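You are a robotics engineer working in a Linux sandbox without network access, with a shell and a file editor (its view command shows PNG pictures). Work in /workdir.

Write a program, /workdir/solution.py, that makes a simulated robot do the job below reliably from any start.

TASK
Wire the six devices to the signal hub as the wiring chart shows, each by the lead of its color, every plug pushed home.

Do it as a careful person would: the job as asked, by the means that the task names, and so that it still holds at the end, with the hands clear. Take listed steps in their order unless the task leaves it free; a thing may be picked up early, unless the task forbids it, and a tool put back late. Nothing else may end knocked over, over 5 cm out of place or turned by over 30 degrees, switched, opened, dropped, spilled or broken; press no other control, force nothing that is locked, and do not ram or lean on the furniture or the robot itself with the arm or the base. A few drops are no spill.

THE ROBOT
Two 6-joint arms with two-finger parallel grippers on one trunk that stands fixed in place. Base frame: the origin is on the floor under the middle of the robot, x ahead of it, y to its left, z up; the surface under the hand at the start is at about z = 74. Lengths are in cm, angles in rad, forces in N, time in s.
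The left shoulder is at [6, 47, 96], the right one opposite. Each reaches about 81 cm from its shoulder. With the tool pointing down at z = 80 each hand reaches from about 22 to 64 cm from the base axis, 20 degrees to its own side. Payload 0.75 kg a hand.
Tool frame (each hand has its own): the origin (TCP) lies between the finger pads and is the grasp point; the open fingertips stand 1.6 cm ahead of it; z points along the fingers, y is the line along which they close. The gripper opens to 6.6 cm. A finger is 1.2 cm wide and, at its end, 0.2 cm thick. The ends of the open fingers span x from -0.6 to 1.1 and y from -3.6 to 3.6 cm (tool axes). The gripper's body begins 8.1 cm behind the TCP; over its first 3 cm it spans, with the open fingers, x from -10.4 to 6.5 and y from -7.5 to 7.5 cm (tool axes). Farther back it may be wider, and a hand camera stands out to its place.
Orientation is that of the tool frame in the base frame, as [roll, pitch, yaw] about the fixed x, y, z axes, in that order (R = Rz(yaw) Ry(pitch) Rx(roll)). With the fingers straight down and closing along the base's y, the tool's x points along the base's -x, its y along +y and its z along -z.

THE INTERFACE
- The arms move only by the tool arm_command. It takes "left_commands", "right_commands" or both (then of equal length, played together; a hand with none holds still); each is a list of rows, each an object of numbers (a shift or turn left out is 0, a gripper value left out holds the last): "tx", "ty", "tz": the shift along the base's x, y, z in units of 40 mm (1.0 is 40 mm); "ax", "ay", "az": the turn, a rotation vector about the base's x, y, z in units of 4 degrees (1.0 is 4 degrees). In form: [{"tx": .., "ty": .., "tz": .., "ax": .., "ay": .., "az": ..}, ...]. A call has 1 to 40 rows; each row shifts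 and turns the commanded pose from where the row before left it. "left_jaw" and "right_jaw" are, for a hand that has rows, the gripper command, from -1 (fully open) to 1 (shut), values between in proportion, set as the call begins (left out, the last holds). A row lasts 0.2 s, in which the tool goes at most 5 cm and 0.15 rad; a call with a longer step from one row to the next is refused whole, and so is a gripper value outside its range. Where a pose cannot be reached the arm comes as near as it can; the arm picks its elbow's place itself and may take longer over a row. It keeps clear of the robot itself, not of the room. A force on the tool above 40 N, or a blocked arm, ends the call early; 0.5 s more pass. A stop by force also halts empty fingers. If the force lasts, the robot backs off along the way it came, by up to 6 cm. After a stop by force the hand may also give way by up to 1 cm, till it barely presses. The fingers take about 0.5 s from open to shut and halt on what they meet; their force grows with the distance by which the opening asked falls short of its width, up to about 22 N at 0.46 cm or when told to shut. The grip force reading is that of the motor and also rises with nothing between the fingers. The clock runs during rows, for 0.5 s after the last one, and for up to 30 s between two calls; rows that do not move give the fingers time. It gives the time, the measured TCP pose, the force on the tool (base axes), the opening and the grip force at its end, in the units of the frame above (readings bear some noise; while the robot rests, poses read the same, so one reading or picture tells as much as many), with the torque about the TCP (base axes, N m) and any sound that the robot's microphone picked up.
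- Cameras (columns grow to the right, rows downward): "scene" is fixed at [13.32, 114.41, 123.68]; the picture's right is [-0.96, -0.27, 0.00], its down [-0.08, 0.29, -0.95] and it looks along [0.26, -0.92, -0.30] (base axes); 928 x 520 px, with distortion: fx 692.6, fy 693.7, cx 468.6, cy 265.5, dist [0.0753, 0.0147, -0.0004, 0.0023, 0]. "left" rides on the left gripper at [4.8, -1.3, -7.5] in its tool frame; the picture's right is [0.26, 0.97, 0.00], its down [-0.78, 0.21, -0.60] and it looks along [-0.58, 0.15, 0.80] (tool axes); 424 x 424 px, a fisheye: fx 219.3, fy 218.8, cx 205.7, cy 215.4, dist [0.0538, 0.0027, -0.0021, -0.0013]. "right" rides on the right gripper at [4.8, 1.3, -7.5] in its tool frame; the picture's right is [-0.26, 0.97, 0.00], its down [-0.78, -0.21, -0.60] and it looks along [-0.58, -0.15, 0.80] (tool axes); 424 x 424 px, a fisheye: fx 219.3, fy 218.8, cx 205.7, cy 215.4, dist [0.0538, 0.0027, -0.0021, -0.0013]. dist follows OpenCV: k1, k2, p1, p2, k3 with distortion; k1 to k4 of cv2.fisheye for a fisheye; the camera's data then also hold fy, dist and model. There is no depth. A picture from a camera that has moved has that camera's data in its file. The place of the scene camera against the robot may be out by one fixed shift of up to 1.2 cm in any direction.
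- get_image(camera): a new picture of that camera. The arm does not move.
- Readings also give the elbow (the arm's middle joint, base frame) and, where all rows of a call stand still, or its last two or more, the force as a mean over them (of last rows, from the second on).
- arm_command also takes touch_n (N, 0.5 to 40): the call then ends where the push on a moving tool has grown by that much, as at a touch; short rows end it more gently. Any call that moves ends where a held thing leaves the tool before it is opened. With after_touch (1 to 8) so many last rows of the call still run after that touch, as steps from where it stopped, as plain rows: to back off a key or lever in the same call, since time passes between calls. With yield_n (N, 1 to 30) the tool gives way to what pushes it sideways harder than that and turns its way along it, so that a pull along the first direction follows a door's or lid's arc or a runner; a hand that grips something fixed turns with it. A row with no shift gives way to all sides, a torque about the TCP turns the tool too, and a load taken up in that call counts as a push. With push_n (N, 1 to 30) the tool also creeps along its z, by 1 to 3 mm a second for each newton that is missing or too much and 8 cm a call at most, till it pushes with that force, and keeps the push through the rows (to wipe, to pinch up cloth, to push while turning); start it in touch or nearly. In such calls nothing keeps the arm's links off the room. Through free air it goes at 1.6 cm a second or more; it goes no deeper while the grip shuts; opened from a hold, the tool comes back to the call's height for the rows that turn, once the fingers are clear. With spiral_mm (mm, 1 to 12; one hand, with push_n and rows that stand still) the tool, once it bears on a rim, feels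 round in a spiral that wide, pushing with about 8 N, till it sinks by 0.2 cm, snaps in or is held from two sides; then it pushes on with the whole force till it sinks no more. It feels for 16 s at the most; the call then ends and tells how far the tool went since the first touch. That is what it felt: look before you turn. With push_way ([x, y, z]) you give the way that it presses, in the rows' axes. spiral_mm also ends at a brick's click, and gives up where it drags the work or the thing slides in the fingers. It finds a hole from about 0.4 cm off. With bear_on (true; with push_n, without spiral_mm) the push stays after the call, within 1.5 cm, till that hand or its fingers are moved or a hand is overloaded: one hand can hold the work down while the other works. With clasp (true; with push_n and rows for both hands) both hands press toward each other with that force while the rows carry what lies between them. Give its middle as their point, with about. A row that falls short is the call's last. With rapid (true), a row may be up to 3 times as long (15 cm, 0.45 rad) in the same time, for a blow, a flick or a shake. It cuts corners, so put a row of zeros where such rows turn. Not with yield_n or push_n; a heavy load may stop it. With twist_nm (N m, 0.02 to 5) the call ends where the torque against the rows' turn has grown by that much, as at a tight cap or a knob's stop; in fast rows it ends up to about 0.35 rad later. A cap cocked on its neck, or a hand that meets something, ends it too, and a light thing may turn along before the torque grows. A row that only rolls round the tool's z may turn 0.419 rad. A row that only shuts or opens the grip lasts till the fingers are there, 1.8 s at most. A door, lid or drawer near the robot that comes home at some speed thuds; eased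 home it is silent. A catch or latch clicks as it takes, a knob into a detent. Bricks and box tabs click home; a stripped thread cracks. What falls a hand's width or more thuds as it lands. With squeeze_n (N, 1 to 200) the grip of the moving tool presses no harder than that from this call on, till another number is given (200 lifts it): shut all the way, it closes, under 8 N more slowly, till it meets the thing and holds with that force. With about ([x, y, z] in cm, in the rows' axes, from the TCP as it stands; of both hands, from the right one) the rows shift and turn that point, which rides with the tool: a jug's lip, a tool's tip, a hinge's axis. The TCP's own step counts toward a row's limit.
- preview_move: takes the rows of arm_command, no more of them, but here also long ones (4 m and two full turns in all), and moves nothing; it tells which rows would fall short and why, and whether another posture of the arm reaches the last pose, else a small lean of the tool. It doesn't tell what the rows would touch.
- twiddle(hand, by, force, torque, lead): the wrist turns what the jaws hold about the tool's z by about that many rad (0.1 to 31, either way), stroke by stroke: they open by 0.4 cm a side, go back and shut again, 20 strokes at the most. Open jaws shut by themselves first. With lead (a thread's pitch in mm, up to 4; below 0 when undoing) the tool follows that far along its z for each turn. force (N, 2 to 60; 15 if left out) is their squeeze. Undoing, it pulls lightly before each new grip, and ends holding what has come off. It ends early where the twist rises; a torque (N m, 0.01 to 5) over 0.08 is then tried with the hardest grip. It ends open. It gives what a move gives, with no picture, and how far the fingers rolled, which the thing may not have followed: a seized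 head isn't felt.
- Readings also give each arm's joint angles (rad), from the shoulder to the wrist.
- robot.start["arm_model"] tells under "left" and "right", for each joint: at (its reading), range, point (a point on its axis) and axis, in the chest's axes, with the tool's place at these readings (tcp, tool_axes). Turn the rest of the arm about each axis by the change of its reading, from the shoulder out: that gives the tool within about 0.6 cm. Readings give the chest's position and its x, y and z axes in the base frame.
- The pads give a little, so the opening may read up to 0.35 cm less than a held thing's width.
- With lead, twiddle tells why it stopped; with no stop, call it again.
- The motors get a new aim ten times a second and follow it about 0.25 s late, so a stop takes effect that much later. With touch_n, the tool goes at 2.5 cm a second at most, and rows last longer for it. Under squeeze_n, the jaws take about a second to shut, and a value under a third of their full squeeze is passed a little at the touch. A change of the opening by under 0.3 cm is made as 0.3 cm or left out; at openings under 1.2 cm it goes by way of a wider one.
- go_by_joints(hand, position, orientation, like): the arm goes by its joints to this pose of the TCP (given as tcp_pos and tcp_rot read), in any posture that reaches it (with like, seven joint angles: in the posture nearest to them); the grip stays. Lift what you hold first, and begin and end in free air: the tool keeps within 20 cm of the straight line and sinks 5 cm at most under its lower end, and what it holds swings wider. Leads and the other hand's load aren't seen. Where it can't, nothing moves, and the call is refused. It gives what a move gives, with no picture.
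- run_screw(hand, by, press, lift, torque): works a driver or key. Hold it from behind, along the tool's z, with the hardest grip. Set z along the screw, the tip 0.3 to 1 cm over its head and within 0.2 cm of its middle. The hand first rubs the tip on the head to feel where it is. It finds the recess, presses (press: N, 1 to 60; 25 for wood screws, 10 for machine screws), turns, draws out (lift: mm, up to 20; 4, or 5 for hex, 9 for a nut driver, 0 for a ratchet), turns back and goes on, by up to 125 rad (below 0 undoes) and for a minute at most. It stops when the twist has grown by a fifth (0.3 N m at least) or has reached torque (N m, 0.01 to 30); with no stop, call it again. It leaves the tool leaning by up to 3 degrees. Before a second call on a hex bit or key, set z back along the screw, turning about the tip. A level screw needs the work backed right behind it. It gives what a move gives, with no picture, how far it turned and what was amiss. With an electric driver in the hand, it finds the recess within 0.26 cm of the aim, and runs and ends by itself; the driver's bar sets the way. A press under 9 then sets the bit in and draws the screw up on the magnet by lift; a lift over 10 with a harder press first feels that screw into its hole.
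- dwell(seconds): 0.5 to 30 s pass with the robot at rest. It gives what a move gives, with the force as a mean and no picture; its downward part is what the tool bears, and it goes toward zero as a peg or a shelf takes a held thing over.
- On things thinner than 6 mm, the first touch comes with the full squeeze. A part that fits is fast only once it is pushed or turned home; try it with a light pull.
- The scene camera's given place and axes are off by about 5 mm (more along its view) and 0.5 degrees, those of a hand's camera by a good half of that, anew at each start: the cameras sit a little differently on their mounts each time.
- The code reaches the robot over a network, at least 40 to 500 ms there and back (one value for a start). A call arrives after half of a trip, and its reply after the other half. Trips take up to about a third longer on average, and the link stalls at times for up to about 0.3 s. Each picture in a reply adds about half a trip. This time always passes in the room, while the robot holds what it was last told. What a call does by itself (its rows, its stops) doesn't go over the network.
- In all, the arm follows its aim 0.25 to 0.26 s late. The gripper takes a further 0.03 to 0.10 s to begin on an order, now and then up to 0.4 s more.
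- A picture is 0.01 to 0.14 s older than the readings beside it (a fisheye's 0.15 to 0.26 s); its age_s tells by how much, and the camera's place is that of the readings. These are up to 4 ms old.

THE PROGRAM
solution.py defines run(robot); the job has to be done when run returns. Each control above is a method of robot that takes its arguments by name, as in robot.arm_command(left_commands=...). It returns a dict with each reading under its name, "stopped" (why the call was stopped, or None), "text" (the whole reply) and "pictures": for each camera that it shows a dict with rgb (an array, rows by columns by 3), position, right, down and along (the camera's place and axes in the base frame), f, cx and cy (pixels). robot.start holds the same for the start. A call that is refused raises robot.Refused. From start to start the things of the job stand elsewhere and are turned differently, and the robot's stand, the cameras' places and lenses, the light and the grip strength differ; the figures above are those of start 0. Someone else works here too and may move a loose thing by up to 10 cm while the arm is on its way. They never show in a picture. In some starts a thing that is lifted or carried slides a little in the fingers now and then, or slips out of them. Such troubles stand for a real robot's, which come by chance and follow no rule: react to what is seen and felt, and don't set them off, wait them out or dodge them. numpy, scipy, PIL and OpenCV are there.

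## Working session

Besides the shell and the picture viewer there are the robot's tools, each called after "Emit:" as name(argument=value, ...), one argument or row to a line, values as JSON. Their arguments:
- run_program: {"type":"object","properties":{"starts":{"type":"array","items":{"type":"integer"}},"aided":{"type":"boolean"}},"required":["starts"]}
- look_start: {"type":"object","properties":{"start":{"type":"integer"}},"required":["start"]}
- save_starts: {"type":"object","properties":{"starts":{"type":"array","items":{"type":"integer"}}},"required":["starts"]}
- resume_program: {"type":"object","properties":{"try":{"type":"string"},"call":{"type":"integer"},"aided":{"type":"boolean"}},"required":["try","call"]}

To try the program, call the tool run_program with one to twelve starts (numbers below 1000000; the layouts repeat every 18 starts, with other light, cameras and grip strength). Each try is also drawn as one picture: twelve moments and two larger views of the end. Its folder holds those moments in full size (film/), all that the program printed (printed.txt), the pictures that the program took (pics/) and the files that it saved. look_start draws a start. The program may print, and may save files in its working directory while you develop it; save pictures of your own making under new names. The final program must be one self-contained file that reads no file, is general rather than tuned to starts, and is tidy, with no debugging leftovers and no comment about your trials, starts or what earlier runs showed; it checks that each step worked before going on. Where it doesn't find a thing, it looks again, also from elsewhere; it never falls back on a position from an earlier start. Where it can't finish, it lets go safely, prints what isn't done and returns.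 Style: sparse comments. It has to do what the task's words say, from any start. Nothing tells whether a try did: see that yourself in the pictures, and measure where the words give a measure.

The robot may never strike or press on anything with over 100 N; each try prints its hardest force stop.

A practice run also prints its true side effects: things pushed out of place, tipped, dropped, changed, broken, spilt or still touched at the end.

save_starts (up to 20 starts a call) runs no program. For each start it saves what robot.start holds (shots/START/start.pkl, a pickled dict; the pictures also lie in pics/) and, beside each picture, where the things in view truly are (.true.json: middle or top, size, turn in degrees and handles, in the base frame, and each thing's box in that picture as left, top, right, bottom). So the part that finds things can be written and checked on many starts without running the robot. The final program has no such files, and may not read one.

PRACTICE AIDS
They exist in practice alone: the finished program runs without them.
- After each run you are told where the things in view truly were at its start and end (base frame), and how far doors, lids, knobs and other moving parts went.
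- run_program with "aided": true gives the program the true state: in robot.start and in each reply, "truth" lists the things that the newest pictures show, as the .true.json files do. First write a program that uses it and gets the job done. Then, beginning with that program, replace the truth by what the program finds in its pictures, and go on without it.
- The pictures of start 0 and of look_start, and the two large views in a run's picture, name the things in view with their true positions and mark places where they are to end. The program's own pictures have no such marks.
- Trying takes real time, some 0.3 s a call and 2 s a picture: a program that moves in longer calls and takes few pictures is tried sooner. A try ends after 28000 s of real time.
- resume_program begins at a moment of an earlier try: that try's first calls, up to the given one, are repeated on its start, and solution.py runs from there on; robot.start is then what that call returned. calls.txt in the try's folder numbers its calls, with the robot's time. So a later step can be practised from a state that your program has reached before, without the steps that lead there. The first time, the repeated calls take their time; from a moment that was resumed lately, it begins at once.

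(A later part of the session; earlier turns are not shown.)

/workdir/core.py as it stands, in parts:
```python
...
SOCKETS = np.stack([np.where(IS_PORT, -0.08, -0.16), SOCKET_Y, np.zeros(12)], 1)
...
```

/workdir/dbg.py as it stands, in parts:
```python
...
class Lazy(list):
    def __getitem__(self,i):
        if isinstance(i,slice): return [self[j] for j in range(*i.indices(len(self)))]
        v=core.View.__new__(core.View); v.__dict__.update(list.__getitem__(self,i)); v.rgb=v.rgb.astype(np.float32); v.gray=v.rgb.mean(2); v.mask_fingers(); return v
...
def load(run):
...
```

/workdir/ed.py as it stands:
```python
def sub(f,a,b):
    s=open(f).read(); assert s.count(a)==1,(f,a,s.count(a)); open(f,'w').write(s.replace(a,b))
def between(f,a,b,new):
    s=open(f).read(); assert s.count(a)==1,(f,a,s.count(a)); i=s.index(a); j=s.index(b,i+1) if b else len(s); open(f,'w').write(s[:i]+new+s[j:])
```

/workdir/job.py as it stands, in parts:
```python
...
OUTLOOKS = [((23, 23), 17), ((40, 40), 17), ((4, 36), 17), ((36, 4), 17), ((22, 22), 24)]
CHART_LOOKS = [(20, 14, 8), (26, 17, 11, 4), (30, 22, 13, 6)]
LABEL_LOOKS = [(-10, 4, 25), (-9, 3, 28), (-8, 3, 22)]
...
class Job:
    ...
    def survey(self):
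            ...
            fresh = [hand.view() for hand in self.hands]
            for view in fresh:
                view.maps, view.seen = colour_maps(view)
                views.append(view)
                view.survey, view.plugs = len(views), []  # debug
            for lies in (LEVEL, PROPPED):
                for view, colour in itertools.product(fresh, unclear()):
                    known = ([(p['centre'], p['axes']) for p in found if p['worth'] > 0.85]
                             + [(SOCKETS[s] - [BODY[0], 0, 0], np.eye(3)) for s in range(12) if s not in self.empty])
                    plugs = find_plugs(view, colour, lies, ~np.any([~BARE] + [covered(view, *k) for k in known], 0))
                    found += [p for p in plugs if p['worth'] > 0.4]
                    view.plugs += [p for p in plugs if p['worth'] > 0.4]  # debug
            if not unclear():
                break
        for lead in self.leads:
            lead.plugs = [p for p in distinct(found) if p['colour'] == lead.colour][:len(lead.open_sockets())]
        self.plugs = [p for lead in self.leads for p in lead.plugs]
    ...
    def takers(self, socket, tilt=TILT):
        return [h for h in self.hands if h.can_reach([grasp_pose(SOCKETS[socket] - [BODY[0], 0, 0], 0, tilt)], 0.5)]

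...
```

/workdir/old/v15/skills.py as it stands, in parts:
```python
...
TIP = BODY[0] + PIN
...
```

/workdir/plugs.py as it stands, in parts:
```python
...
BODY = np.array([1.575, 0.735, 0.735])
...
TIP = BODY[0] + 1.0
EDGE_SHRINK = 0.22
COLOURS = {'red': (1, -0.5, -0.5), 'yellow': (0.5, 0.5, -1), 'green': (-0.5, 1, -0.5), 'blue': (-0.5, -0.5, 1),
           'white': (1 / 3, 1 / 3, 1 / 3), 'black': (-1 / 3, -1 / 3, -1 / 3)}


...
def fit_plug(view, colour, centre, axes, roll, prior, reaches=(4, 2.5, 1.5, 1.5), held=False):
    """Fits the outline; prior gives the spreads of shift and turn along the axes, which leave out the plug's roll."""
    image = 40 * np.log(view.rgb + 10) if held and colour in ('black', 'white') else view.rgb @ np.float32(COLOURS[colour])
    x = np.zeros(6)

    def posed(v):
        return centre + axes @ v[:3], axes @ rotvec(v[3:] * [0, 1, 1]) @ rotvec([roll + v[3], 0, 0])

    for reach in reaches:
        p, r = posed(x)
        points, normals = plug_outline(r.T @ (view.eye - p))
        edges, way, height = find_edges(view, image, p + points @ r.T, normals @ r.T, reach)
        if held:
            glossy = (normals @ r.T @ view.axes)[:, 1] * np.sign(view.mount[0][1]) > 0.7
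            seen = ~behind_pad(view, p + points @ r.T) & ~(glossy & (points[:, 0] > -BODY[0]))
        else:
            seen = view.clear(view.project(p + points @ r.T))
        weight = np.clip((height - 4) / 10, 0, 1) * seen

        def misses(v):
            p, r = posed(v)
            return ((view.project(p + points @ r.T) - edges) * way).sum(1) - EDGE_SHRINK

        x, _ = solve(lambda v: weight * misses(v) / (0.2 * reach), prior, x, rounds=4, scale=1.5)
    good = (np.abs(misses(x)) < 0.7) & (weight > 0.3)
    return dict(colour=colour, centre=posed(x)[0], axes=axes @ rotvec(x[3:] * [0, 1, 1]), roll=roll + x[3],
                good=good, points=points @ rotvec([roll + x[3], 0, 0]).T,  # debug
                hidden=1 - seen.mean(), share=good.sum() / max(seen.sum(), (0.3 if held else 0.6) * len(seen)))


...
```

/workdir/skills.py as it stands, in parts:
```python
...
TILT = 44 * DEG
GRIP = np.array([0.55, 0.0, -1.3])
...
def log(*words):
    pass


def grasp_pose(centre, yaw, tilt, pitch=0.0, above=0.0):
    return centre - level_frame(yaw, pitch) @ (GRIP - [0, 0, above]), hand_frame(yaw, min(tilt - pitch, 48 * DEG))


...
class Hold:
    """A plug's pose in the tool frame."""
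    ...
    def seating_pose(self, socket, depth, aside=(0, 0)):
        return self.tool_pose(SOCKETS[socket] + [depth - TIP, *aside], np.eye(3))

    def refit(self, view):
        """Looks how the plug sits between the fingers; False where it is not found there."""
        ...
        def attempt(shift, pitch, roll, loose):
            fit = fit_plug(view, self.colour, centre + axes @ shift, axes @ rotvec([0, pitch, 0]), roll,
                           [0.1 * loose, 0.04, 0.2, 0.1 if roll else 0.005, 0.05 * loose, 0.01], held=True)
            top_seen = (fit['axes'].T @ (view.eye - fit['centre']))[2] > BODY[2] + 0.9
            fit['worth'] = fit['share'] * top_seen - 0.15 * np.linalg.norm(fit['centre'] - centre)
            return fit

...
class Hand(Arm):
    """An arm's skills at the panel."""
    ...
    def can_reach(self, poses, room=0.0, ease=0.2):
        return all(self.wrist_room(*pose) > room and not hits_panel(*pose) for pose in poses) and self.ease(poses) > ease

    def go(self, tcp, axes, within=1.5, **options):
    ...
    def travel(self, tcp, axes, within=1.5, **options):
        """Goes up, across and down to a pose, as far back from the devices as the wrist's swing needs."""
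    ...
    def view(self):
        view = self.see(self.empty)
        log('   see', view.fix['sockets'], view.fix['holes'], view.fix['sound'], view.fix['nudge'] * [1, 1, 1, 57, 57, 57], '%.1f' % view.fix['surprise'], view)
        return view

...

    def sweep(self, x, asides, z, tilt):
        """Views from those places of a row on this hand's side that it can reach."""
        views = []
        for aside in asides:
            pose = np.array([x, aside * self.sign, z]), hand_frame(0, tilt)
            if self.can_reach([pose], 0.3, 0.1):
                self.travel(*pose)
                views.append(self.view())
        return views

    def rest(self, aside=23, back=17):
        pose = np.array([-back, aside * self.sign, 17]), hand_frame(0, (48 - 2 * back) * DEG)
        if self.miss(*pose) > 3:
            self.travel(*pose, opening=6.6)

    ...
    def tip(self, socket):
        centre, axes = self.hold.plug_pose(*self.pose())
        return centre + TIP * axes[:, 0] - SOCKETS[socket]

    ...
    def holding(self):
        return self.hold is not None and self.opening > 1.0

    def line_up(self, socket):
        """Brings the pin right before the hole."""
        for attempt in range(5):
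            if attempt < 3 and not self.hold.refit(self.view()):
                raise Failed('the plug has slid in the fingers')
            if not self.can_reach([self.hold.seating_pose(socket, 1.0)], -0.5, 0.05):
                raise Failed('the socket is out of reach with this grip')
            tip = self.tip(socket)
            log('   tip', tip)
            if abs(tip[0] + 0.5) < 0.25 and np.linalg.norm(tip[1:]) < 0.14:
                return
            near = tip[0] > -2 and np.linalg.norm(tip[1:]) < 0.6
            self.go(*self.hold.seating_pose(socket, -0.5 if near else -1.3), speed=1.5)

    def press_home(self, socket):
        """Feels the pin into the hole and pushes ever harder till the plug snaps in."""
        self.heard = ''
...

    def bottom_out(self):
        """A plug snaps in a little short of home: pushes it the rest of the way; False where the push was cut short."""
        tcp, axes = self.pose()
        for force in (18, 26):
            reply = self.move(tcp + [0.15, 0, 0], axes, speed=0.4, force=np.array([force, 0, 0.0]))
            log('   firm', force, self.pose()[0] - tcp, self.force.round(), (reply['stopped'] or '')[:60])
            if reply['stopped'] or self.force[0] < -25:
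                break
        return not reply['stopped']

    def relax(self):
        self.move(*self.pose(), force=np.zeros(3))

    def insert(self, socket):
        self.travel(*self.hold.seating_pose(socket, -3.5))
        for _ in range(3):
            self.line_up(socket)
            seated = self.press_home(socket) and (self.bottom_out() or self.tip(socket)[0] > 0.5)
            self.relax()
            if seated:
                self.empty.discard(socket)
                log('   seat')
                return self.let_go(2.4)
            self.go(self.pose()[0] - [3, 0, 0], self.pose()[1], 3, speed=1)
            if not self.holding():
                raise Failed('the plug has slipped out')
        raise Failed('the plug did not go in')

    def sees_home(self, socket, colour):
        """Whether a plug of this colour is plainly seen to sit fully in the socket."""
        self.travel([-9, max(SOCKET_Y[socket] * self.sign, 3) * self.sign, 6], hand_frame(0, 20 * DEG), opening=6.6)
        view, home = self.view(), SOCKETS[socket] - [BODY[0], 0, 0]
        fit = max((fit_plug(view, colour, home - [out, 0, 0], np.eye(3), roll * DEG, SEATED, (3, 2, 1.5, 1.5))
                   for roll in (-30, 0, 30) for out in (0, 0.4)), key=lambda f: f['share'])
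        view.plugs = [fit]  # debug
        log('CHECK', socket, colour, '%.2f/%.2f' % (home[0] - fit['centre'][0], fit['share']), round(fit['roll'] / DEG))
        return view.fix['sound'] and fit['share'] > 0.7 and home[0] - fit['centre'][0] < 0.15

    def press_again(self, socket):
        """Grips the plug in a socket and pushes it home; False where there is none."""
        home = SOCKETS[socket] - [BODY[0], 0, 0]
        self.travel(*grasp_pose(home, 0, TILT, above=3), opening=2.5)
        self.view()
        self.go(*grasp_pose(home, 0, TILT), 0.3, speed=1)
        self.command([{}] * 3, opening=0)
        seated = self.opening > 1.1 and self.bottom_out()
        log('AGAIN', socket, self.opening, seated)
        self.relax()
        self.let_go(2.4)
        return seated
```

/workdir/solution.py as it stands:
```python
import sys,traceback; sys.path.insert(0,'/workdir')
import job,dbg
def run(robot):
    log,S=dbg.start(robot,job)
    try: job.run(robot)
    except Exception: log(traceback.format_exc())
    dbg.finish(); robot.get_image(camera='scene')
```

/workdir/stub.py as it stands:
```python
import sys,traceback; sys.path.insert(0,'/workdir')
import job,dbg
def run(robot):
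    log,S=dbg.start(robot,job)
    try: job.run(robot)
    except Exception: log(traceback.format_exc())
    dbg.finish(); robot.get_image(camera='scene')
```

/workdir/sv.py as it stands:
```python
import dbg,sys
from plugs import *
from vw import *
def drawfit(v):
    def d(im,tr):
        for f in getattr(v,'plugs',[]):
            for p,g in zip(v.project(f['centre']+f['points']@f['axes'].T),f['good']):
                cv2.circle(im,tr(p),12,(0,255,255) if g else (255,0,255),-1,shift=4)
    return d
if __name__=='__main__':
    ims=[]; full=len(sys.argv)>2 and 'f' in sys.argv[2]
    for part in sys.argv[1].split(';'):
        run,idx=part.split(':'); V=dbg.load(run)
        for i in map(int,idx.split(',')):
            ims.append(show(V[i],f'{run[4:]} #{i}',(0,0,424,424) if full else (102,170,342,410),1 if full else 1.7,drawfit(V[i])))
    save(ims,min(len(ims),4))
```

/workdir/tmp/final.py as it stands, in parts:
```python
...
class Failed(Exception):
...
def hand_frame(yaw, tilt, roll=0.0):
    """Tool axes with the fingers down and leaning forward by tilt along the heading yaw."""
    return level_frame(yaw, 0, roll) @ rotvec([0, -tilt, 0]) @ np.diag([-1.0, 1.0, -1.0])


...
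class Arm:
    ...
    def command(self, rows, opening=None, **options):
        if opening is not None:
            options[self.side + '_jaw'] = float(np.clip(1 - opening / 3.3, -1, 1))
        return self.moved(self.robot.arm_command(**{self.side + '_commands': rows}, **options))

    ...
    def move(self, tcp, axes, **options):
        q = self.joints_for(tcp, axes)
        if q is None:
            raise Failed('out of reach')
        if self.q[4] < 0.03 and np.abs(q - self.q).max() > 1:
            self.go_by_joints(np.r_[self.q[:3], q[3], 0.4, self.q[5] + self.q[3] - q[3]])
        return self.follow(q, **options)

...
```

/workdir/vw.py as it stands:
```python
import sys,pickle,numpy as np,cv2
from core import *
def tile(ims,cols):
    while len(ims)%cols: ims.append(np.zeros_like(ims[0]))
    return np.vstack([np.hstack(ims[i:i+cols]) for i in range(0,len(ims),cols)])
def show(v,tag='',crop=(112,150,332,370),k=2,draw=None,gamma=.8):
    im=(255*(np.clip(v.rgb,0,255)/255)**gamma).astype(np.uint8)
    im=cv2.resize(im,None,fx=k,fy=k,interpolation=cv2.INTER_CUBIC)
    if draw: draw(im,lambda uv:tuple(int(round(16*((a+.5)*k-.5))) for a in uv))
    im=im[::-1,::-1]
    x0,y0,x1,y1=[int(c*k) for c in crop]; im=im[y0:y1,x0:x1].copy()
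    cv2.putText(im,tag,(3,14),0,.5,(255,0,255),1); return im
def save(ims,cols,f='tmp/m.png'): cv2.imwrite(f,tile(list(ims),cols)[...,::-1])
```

View /workdir/tmp/m.png

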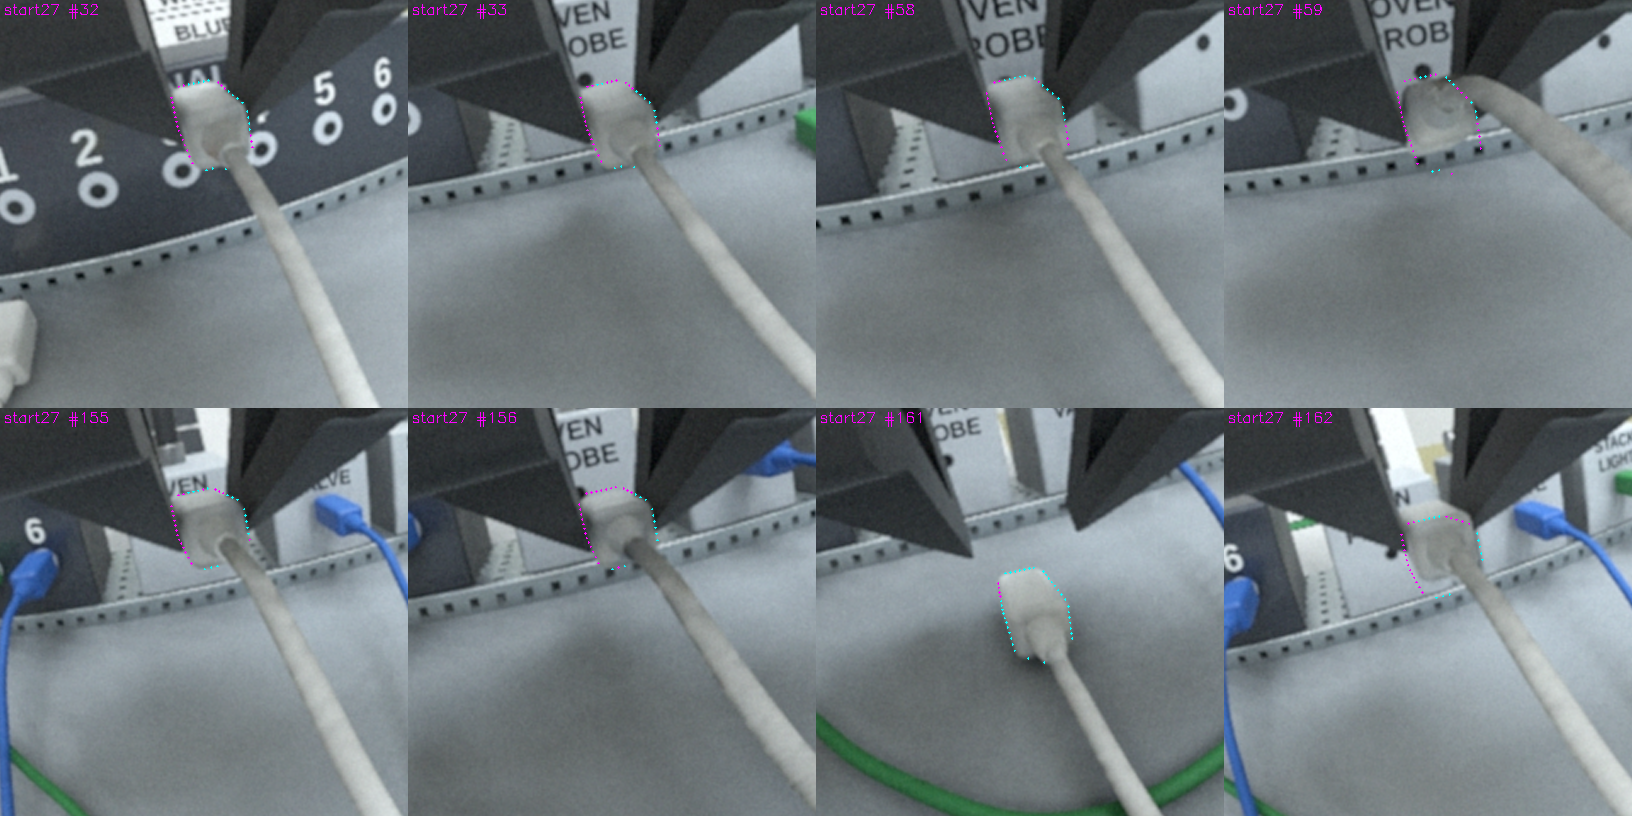

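```bash
cd /workdir && cat > t13.py <<'E'
import dbg,glob,re,pickle,sys
from skills import *
# collect runs of held views (same grip, no push between)
G=[]
for d in sorted(glob.glob('runs/02[35]_*'))+sorted(glob.glob('runs/018_*')):
    V=dbg.load(d[5:]); cur=None; last=None
    for l in open(d+'/log.txt'):
        w=l.split()
        if l.startswith('===='): col=w[2]
        if w[:1]==['shut']: cur=[]; G.append((d[5:],col,cur))
        if w[:1]==['push']: cur=None
        if w[:1]==['see']: last=int(w[-1][1:])
        if w[:1]==['hold'] and cur is not None and col in('white','black'):
            cur.append(list.__getitem__(V,last))
G=[g for g in G if len(g[2])>1]
pickle.dump(G,open('tmp/held.pkl','wb')); print(len(G),sum(len(g[2]) for g in G))
E
python3 t13.py; cat > t14.py <<'E'
import dbg,pickle,sys,skills,plugs
from skills import *
G=pickle.load(open('tmp/held.pkl','rb'))
for colour in sys.argv[1:] or ('white','black'):
  R=[];S=[];bad=[]
  for run,col,ds in G:
    if col!=colour: continue
    h=Hold(col,hand_frame(0,TILT).T@GRIP,hand_frame(0,TILT).T); T=[]
    for v in dbg.Lazy(ds):
        ok=h.refit(v); S.append(v.plugs[0]['share'])
        if not ok: bad.append(f'{run[4:]}#{v.number}')
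        else: T.append((v.number,hand_frame(0,TILT)@(h.centre+TIP*h.axes[:,0])))
    for (n,a),(m,b) in zip(T,T[1:]):
        R.append(b-a)
        if np.linalg.norm((b-a)[1:])>.15: bad.append(f'{run[4:]}#{n}>{m}:{(b-a)[2]:.2f}')
  print(colour,len(S),'share',np.percentile(S,[5,25,50]).round(2),'diff',np.std(R,0).round(3),np.median(np.abs(R),0).round(3),bad)
E
time python3 t14.py
```

```text
75 294
white 152 share [0.68 0.78 0.85] diff [0.11 0.02 0.05] [0.03 0.01 0.02] ['start25#138>139:-0.19', 'start27#156', 'start27#164>165:-0.26']
black 142 share [0.73 0.81 0.85] diff [0.08 0.03 0.06] [0.03 0.02 0.02] ['start18#88>89:0.24', 'start25#65>66:0.17', 'start25#66>67:-0.13', 'start27#67>68:0.25', 'start39#75>76:-0.27', 'start8#57>58:0.17']
real	0m33.637s
user	0m33.604s
sys	0m0.232s
```

```bash
cd /workdir && python3 - <<'E'
from ed import *
sub('plugs.py',"""    image = 40 * np.log(view.rgb + 10) if held and colour in ('black', 'white') else view.rgb @ np.float32(COLOURS[colour])
""","""    image = view.rgb @ np.float32(COLOURS[colour])
    if held and colour in ('black', 'white'):
        image = np.log(view.rgb + 10)
        warmth = cv2.GaussianBlur(image[..., 0] - image[..., 2], (0, 0), SG) * (colour == 'white')
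        image = np.dstack([40 * image, WW * warmth])
""")
sub('plugs.py',"EDGE_SHRINK = 0.22\n","EDGE_SHRINK = 0.22\nimport os\nSG,WW=map(float,os.environ.get('P','0.8,0').split(','))\n")
E
for p in 0.8,100 0.8,160 1.2,200 1.2,300; do P=$p python3 t14.py white & done; wait
```

```text
white 152 share [0.81 0.89 0.95] diff [0.05 0.02 0.04] [0.03 0.01 0.02] ['start27#164>165:-0.24']
white 152 share [0.81 0.86 0.91] diff [0.06 0.02 0.04] [0.03 0.01 0.02] ['start27#164>165:-0.26']
white 152 share [0.78 0.86 0.91] diff [0.05 0.02 0.04] [0.03 0.01 0.02] ['start27#164>165:-0.25']
white 152 share [0.72 0.81 0.87] diff [0.07 0.02 0.05] [0.03 0.01 0.02] ['start25#138>139:-0.15', 'start27#162>163:0.20', 'start27#164>165:-0.26', 'start3#68>69:0.19']
```

```bash
cd /workdir && for p in 0.8,100 0.8,160 1.2,200 1.2,120; do (echo $p $(P=$p python3 t14.py white)) & done; wait
```

```text
1.2,200 white 152 share [0.81 0.86 0.91] diff [0.06 0.02 0.04] [0.03 0.01 0.02] ['start27#164>165:-0.26']
0.8,160 white 152 share [0.78 0.86 0.91] diff [0.05 0.02 0.04] [0.03 0.01 0.02] ['start27#164>165:-0.25']
1.2,120 white 152 share [0.73 0.82 0.87] diff [0.07 0.02 0.05] [0.03 0.01 0.02] ['start27#162>163:0.20', 'start27#164>165:-0.26', 'start3#68>69:0.19']
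0.8,100 white 152 share [0.72 0.81 0.87] diff [0.07 0.02 0.05] [0.03 0.01 0.02] ['start25#138>139:-0.15', 'start27#162>163:0.20', 'start27#164>165:-0.26', 'start3#68>69:0.19']
```

```bash
cd /workdir && python3 - <<'E'
from ed import *
sub('plugs.py',"import os\nSG,WW=map(float,os.environ.get('P','0.8,0').split(','))\n","")
sub('plugs.py',"(0, 0), SG)","(0, 0), 1.2)"); sub('plugs.py',"WW * warmth","240 * warmth")
between('skills.py','    def sweep(','    def rest(','''    def sweep(self, x, asides, z, tilt):
        """Views from a row of places on this hand's side, each as far back as the arm's reach needs."""
        views = []
        for aside in asides:
            poses = [(np.array([x - back, aside * self.sign, z]), hand_frame(0, tilt)) for back in range(10)]
            pose = next((pose for pose in poses if self.can_reach([pose], 0.3, 0.1)), None)
            if pose:
                self.travel(*pose)
                views.append(self.view())
        return views

''')
sub('job.py',"CHART_LOOKS = [(20, 14, 8), (26, 17, 11, 4), (30, 22, 13, 6)]","CHART_LOOKS = [(20, 13, 6), (25, 17, 9, 2), (29, 22, 11, 4)]")
between('skills.py','    def bottom_out(','    def relax(','''    def bottom_out(self):
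        """A plug snaps in a little short of home: pushes it the rest of the way; False where the hand backed off."""
        tcp, axes = self.pose()
        for force in (16, 21, 26):
            reply = self.move(tcp + [0.15, 0, 0], axes, speed=0.4, force=np.array([force, 0, 0.0]))
            log('   firm', force, self.pose()[0] - tcp, self.force.round(), (reply['stopped'] or '')[:60])
            if reply['stopped'] or np.linalg.norm(self.force) > 28:
                break
        return self.pose()[0][0] > tcp[0] - 0.4

''')
sub('skills.py',"self.press_home(socket) and (self.bottom_out() or self.tip(socket)[0] > 0.5)","self.press_home(socket) and self.bottom_out()")
sub('skills.py',"view, home = self.view(), SOCKETS[socket] - [BODY[0], 0, 0]","view, home = self.view(), HOMES[socket]")
sub('skills.py',"home[0] - fit['centre'][0] < 0.15","home[0] - fit['centre'][0] < 0.15")
sub('skills.py',"""        home = SOCKETS[socket] - [BODY[0], 0, 0]
        self.travel(*grasp_pose(home, 0, TILT, above=3), opening=2.5)
        self.view()
        self.go(*grasp_pose(home, 0, TILT), 0.3, speed=1)""","""        self.travel(*grasp_pose(HOMES[socket], 0, TILT, above=3), opening=2.5)
        self.view()
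        self.go(*grasp_pose(HOMES[socket], 0, TILT), 0.3, speed=1)""")
sub('plugs.py',"EDGE_SHRINK","HOMES = np.c_[np.full(12, -1.7), SOCKETS[:, 1:]]\nEDGE_SHRINK") if 0 else None
sub('plugs.py',"EDGE_SHRINK = 0.22\n","HOMES = np.c_[np.full(12, -1.7), SOCKETS[:, 1:]]\nEDGE_SHRINK = 0.22\n")
sub('job.py',"[(SOCKETS[s] - [BODY[0], 0, 0], np.eye(3)) for s","[(HOMES[s], np.eye(3)) for s")
sub('job.py',"grasp_pose(SOCKETS[socket] - [BODY[0], 0, 0], 0, tilt)","grasp_pose(HOMES[socket], 0, tilt)")
E
grep -h -B12 -A3 "out of reach with" runs/025_start{20,25}/log.txt | cut -c1-130;  grep -h -B6 "spiral.*limit" runs/02[35]*/log.txt | cut -c1-130
```

```text
   go left [-4.26 24.56  1.15] miss 1.56 [-1.9   0.64  2.49] [ 3. -2. -5.]  
   push 0 [-0.11  0.72 -0.21] [-21.  11.   8.]  
   push 2 [-0.11  0.7  -0.39] [-28.  12.  12.]  
   spiral [ 0.02  0.72 -1.11] [-15.   1.  -4.] 329.6  
   go left [-5.88 25.25  0.19] miss 3.78 [-1.87  0.63  2.45] [ 6. -5. -5.]  
   go left [-5.88 25.25  0.19] miss 0.50 [-1.85  0.62  2.44] [ 2. -1.  1.]  
   see [] 19 True [ 0.04 -0.01 -0.    0.01 -0.03  0.11] 0.5 #57
   hold 0.70 35 [-0.36 -0.12 -1.2 ] [0.01 6.11 0.99] 0
   tip [-3.55  0.6  -0.63]
   go left [-3.8  24.61  1.23] miss 0.33 [-1.81  0.58  2.39] [-6.  4.  2.]  
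   see [0] 18 True [-0.03  0.02 -0.04  0.01  0.07 -0.05] 0.9 #58
   hold 0.67 35 [-0.72 -0.17 -1.37] [ 0.14 -6.72  0.38] 0
FAILED the socket is out of reach with this grip
   lay spot (-3.8800000000000003, array([-11.,  24.]), 0.4991641660703783)
   go left [-6.   24.57  5.  ] miss 0.29 [-1.68  0.59  2.26] [ 7. -6. -4.]  
   go left [-10.31  24.56   5.  ] miss 0.43 [-0.88  0.92  2.  ] [-5.  6.  2.]  
--
   see [3, 9, 10, 11] 33 True [-0.02 -0.01  0.   -0.03 -0.03 -0.01] 0.3 #101
   hold 1.00 3 [ 0.61 -0.04 -1.25] [0.   0.04 0.2 ] 0
   hoist 8 > -12,-10
   go right [-11.66  10.4   44.24] miss 1.58 [-0.95  0.63  1.04] [ -4. -12.  -6.]  snap
   go right [ -9.  -10.5  42. ] miss 1.40 [-0.67  1.39  0.97] [ 2.  3. -2.]  snap
   go right [ -4.5 -10.5  42. ] miss 0.46 [-0.61  1.38  0.89] [-8. -7. -7.]  snap
   go right [ -4.5 -10.5  36. ] miss 0.20 [-0.65  1.18  1.02] [ 7. 10.  5.]  snap
   go right [-15.  -13.5  24. ] miss 0.76 [-0.9   0.97  1.56] [4. 7. 1.]  snap
   go right [ -6.85 -24.46   5.  ] miss 0.44 [-1.73  0.43  2.3 ] [-2. -1.  3.]  snap
   go right [ -6.85 -24.46   1.25] miss 0.12 [-1.97  0.46  2.56] [-3. -1.  2.]  snap
   see [8] 19 True [-0.04  0.02  0.05  0.01  0.16 -0.11] 0.8 #102
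   hold 1.00 3 [ 0.61 -0.01 -1.27] [ 0.01 -4.74  0.39] 0
FAILED the socket is out of reach with this grip
   lay spot (-3.8800000000000003, array([-11., -24.]), -0.2617993877991494)
   go right [ -6.92 -24.57   5.  ] miss 0.28 [-1.71  0.43  2.27] [ 1.  2. -5.]  snap
   go right [-11.48 -23.85   5.  ] miss 0.45 [-1.22  0.63  2.13] [-0. -1. -5.]  snap
   hold 0.85 3 [ 1.05 -0.08 -0.88] [  0.22 -22.12  -1.47] 0
   tip [-0.52 -0.02 -0.13]
   push 0 [-0.02  0.    0.02] [ -7. -10.   2.]  
   push 2 [ 0.28 -0.06 -0.04] [-12. -12.   3.]  
   push 8 [ 0.68 -0.07 -0.06] [-14. -11.   4.]  
   push 14 [ 0.72 -0.1  -0.04] [-14.  -7.  -4.]  
   spiral [ 1.18 -0.02 -0.13] [3. 4. 2.] 660.7  the force on the tool passed its limit  snap
```

```bash
cd /workdir && grep -h -B40 "out of reach with" runs/025_start20/log.txt | head -29| cut -c1-130; rm tmp/m.png; python3 sv.py "025_start20:50,51,52,53,54,55,56,57" f
```

```text
   see [] 19 True [ 0.02 -0.08  0.08 -0.03 -0.02 -0.11] 2.5 #53
   hold 0.85 35 [ 0.02 -0.1  -1.07] [0.   1.98 0.56] 0
   tip [-0.87 -0.13 -0.02]
   go left [-3.29 24.6   1.07] miss 0.16 [-1.64  0.51  2.21] [ 2. -2.  2.]  snap
   tip [-0.64 -0.03 -0.03]
   push 0 [-0.48 -0.07 -0.5 ] [-12.   6.   3.]  
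   push 2 [-0.38 -0.21 -0.65] [-16.   6.   6.]  
   spiral [-0.11 -0.07 -1.35] [-21.   6.   2.] 292.9  
   go left [-5.84 24.59 -0.14] miss 2.88 [-1.65  0.5   2.19] [ 7. -6. -5.]  
   see [] 19 True [ 0.02 -0.   -0.04  0.04 -0.    0.05] 0.6 #54
   hold 0.81 3 [-0.   -0.06 -1.21] [-0.01  6.62  1.09] 0
   tip [-0.96  1.02 -0.33]
   go left [-4.17 24.56  1.21] miss 1.58 [-1.85  0.59  2.42] [-4. -1.  3.]  
   go left [-4.17 24.56  1.21] miss 1.53 [-1.85  0.59  2.41] [-4.  3.  4.]  
   see [0] 19 True [ 0.   -0.05 -0.05 -0.    0.07  0.02] 0.9 #55
   hold 0.65 35 [-0.17 -0.12 -0.88] [0.05 0.4  0.89] 0
   tip [-0.38  0.62  1.25]
   go left [-3.86 24.62  0.88] miss 1.33 [-1.61  0.5   2.17] [-5.  2. -6.]  
   see [] 17 True [ 0.02 -0.   -0.01  0.02 -0.02  0.03] 0.4 #56
   hold 0.70 35 [ 0.05 -0.06 -1.17] [-0.01  9.04  0.95] 0
   tip [-0.11  0.81 -0.24]
   go left [-4.26 24.56  1.15] miss 1.61 [-1.93  0.64  2.5 ] [ 1. -2.  3.]  
   go left [-4.26 24.56  1.15] miss 1.68 [-1.92  0.65  2.49] [ 2. -0.  3.]  
   tip [-0.26  1.17  0.42]
   go left [-4.26 24.56  1.15] miss 1.60 [-1.91  0.65  2.49] [-0.  1.  3.]  
   go left [-4.26 24.56  1.15] miss 1.43 [-1.91  0.64  2.48] [ 4. -4. -6.]  
   tip [-0.52  1.15  0.01]
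   go left [-4.26 24.56  1.15] miss 1.60 [-1.9   0.64  2.49] [ 3. -1. -5.]  
   go left [-4.26 24.56  1.15] miss 1.56 [-1.9   0.64  2.49] [ 3. -2. -5.]  
```

View /workdir/tmp/m.png

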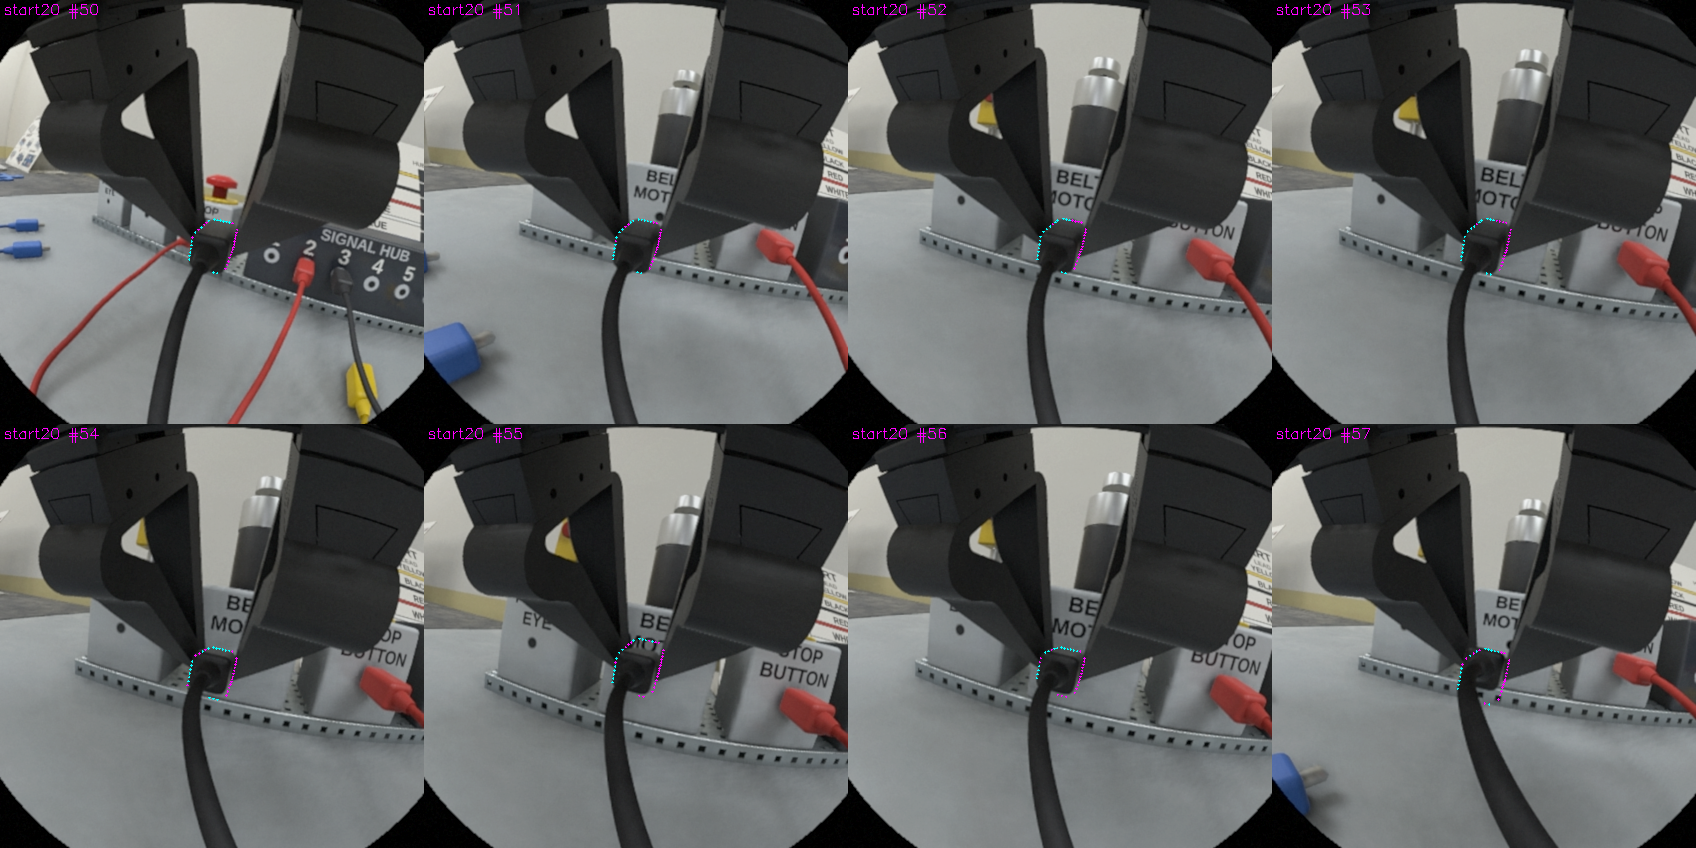

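```bash
cd /workdir && grep -h -B56 "out of reach with" runs/025_start20/log.txt | head -18| cut -c1-130; cat runs/02[35]*/log.txt | python3 -c "
import sys,re,numpy as np,collections
H=collections.defaultdict(list); fresh=False
for l in sys.stdin:
    w=l.replace('[',' ').replace(']',' ').split()
    if l.startswith('===='): col=w[2]
    if w[:1]==['shut']: fresh=True
    if w[:1]==['push']: fresh=False
    if w[:1]==['hold'] and fresh: H[col].append([float(w[1]),float(w[2]),float(w[3]),float(w[5]),float(w[7])])
for c,h in H.items():
    h=np.array(h); print(c,len(h),'loose %.2f'%(h[:,1]>6).mean(),'x',np.percentile(h[:,2],[0,2,10,50,90,98,100]).round(2),'z',np.percentile(h[:,3],[2,50,98]).round(2),'pitch',np.percentile(h[:,4],[2,10,50,90,98]).round(0))
"
```

```text
   spot [-12.39  10.11  -3.78] 14 0 1 0.87 0.84 4
   go left [-12.92   9.98  -2.44] miss 0.12 [-0.99  0.97  2.05] [-4.  8.  4.]  snap
   shut 1.39 [-0.02 -0.13  0.01] 0.7 0.7
   go left [-12.94   9.84   5.  ] miss 0.45 [-0.92  1.05  1.91] [ 2. -5. -5.]  snap
   see [0, 6, 7] 22 True [-0.01 -0.04  0.01  0.06  0.02  0.02] 0.5 #50
   hold 0.81 3 [ 0.47  0.01 -1.24] [0.   0.86 0.33] 0
   go left [-6.72 24.49  5.  ] miss 0.84 [-1.4   0.53  2.02] [ 5. -6. -4.]  snap
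   go left [-6.72 24.49  1.23] miss 0.42 [-1.61  0.54  2.25] [-0. -1.  3.]  snap
   see [] 17 True [-0.01 -0.02 -0.02  0.01  0.03  0.05] 0.3 #51
   hold 0.85 3 [ 0.43 -0.   -1.22] [-0.    1.15  0.2 ] 0
   tip [-3.73  0.22 -0.1 ]
   go left [-4.49 24.5   1.21] miss 0.22 [-1.6   0.53  2.19] [-3.  3.  3.]  snap
   see [] 19 True [-0.04  0.03 -0.06  0.01  0.05  0.12] 1.3 #52
   hold 0.85 3 [ 0.37 -0.03 -1.17] [-0.    0.93  0.06] 0
   tip [-1.28 -0.23  0.05]
   go left [-3.62 24.53  1.17] miss 0.21 [-1.58  0.51  2.15] [-7.  4.  3.]  snap
   see [] 19 True [ 0.02 -0.08  0.08 -0.03 -0.02 -0.11] 2.5 #53
   hold 0.85 35 [ 0.02 -0.1  -1.07] [0.   1.98 0.56] 0
white 132 loose 0.36 x [-0.29  0.31  0.42  0.63  0.93  1.06  1.19] z [-1.57 -1.32 -1.  ] pitch [-15.  -2.   0.   3.   5.]
red 104 loose 0.00 x [0.36 0.39 0.44 0.6  0.71 0.73 0.79] z [-1.49 -1.28 -1.12] pitch [-2. -1. -0.  0.  1.]
black 114 loose 0.30 x [0.02 0.21 0.35 0.5  0.8  1.04 1.28] z [-1.39 -1.26 -0.87] pitch [-22.  -3.   1.   3.   7.]
yellow 116 loose 0.01 x [0.33 0.33 0.38 0.56 0.76 0.87 1.01] z [-1.43 -1.3  -1.04] pitch [-11.  -3.   0.   3.   3.]
blue 131 loose 0.00 x [0.34 0.41 0.48 0.59 0.82 0.97 1.  ] z [-1.64 -1.26 -1.07] pitch [-10.  -5.   0.   4.   9.]
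green 104 loose 0.01 x [0.16 0.24 0.34 0.52 0.78 0.9  1.35] z [-1.37 -1.23 -0.87] pitch [-10.  -9.  -1.   0.   1.]
```

```bash
cd /workdir && python3 - <<'E'
from ed import *
sub('skills.py',"- 0.15 * np.linalg.norm(fit['centre'] - centre)\n","- 0.2 * np.linalg.norm(fit['centre'] - centre) - 0.05 * (loose > 1)\n")
sub('skills.py',"""            self.go(*self.hold.seating_pose(socket, -0.5 if near else -1.3), speed=1.5)
""","""            self.go(*self.hold.seating_pose(socket, -0.5 if near else -1.3), speed=1.5)
        if np.linalg.norm(self.tip(socket)[1:]) > 0.45:
            raise Failed('the plug could not be lined up')
""")
E
python3 t14.py white & python3 t14.py black; wait; grep -h -c "tip" runs/025*/log.txt | tr '\n' ' '
```

```text
white 152 share [0.8  0.87 0.95] diff [0.05 0.01 0.04] [0.03 0.01 0.02] ['start27#162>163:0.22', 'start27#164>165:-0.25', 'start3#68>69:0.17']
black 142 share [0.71 0.81 0.85] diff [0.07 0.03 0.07] [0.02 0.02 0.02] ['start11#46>47:0.27', 'start11#48>49:-0.32', 'start18#88>89:0.22', 'start25#65>66:0.17', 'start25#66>67:-0.13', 'start27#67>68:0.23', 'start39#75>76:-0.27', 'start8#57>58:0.17']
39 41 59 0 56 44 47 43 46 0 46 43 
```

```bash
cd /workdir && grep -h FAILED runs/01[2-8]*/log.txt runs/02[35]*/log.txt | cut -c1-60 | sort | uniq -c | sort -rn; grep -l "slipped out" runs/*/log.txt; python3 - <<'E'
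import glob,re,numpy as np
# slides between consecutive hold fits with no push between; plugs moved between survey and spot
for d in sorted(glob.glob('runs/02[35]_*')+glob.glob('runs/018_*')):
    prev=None; ev=[]; tgt=None
    for l in open(d+'/log.txt'):
        w=l.replace('[',' ').replace(']',' ').split()
        if l.startswith('===='): col=w[2]; prev=None; tgt=np.array(w[3:5],float)
        if w[:1]==['spot'] and tgt is not None:
            m=np.linalg.norm(np.array(w[1:3],float)-tgt); tgt=None
            if m>1.5: ev.append('%s moved %.1f'%(col,m))
        if w[:1]==['push']: prev=None; col=col+'!'
        if w[:1]==['hold']:
            h=np.array(w[3:9],float)
            if prev is not None and '!' not in col and (abs(h[4]-prev[4])>3.5 or abs(h[2]-prev[2])>.15): ev.append('%s dz%.2f dp%.0f'%(col,h[2]-prev[2],h[4]-prev[4]))
            prev=h
    print(d[5:],ev)
E
```

```text
     28 FAILED the plug is not where it was
     12 FAILED the plug has slid in the fingers
      8 FAILED the plug is out of reach
      7 FAILED2 it found no way there; nothing moved
      7 FAILED the plug did not go in
      6 FAILED the socket is out of reach with this grip
      4 FAILED it found no way there; nothing moved
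      3 FAILED the plug is not home
      2 FAILED2 the hand did not arrive
      2 FAILED the hand did not arrive
      2 FAILED stopped in row 4 (right hand): the force on the tool 
      1 FAILED2 stopped in row 7 (right hand): the arm was blocked; 
      1 FAILED the grip missed
      1 FAILED stopped in row 5 (left hand): the force on the tool p
      1 FAILED stopped in row 2 (left hand): the force on the tool p
018_start10 []
018_start3 ['red dz0.01 dp-4', 'yellow dz0.08 dp4']
018_start6 []
018_start8 ['black dz0.07 dp-6', 'black dz-0.02 dp4', 'black dz-0.25 dp-11']
023_start11 []
023_start12 []
023_start16 []
023_start17 []
025_start18 ['black dz0.04 dp-4']
025_start19 []
025_start20 ['green dz-0.01 dp-4']
025_start22 []
025_start23 []
025_start25 ['blue dz-0.02 dp-5']
025_start27 ['white dz0.35 dp-8']
025_start31 []
025_start32 []
025_start33 []
025_start35 []
025_start39 []
```

```bash
cd /workdir && cat > e6.py <<'E'
from job import *
import job,skills,os
def work(robot,log,S):
    rng=np.random.default_rng(S); when=set(rng.choice(np.arange(3,100),3,replace=False).tolist()); n=[0]; go=Hand.go
    def go2(self,tcp,axes,*a,**k):
        go(self,tcp,axes,*a,**k)
        if self.holding() and self.pose()[0][2]>0:
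            n[0]+=1
            if n[0] in when:
                self.command([{}]*4,opening=2.6); self.command([{}]*3,opening=0)
                raise Failed('DROP at %s'%self.pose()[0].round())
    Hand.go=go2
    job.run(robot)
E
sed 's/import job,dbg/import job,dbg,e6/; s/job.run(robot)/e6.work(robot,log,S)/' stub.py > solution.py
```

```text
(no output)
```

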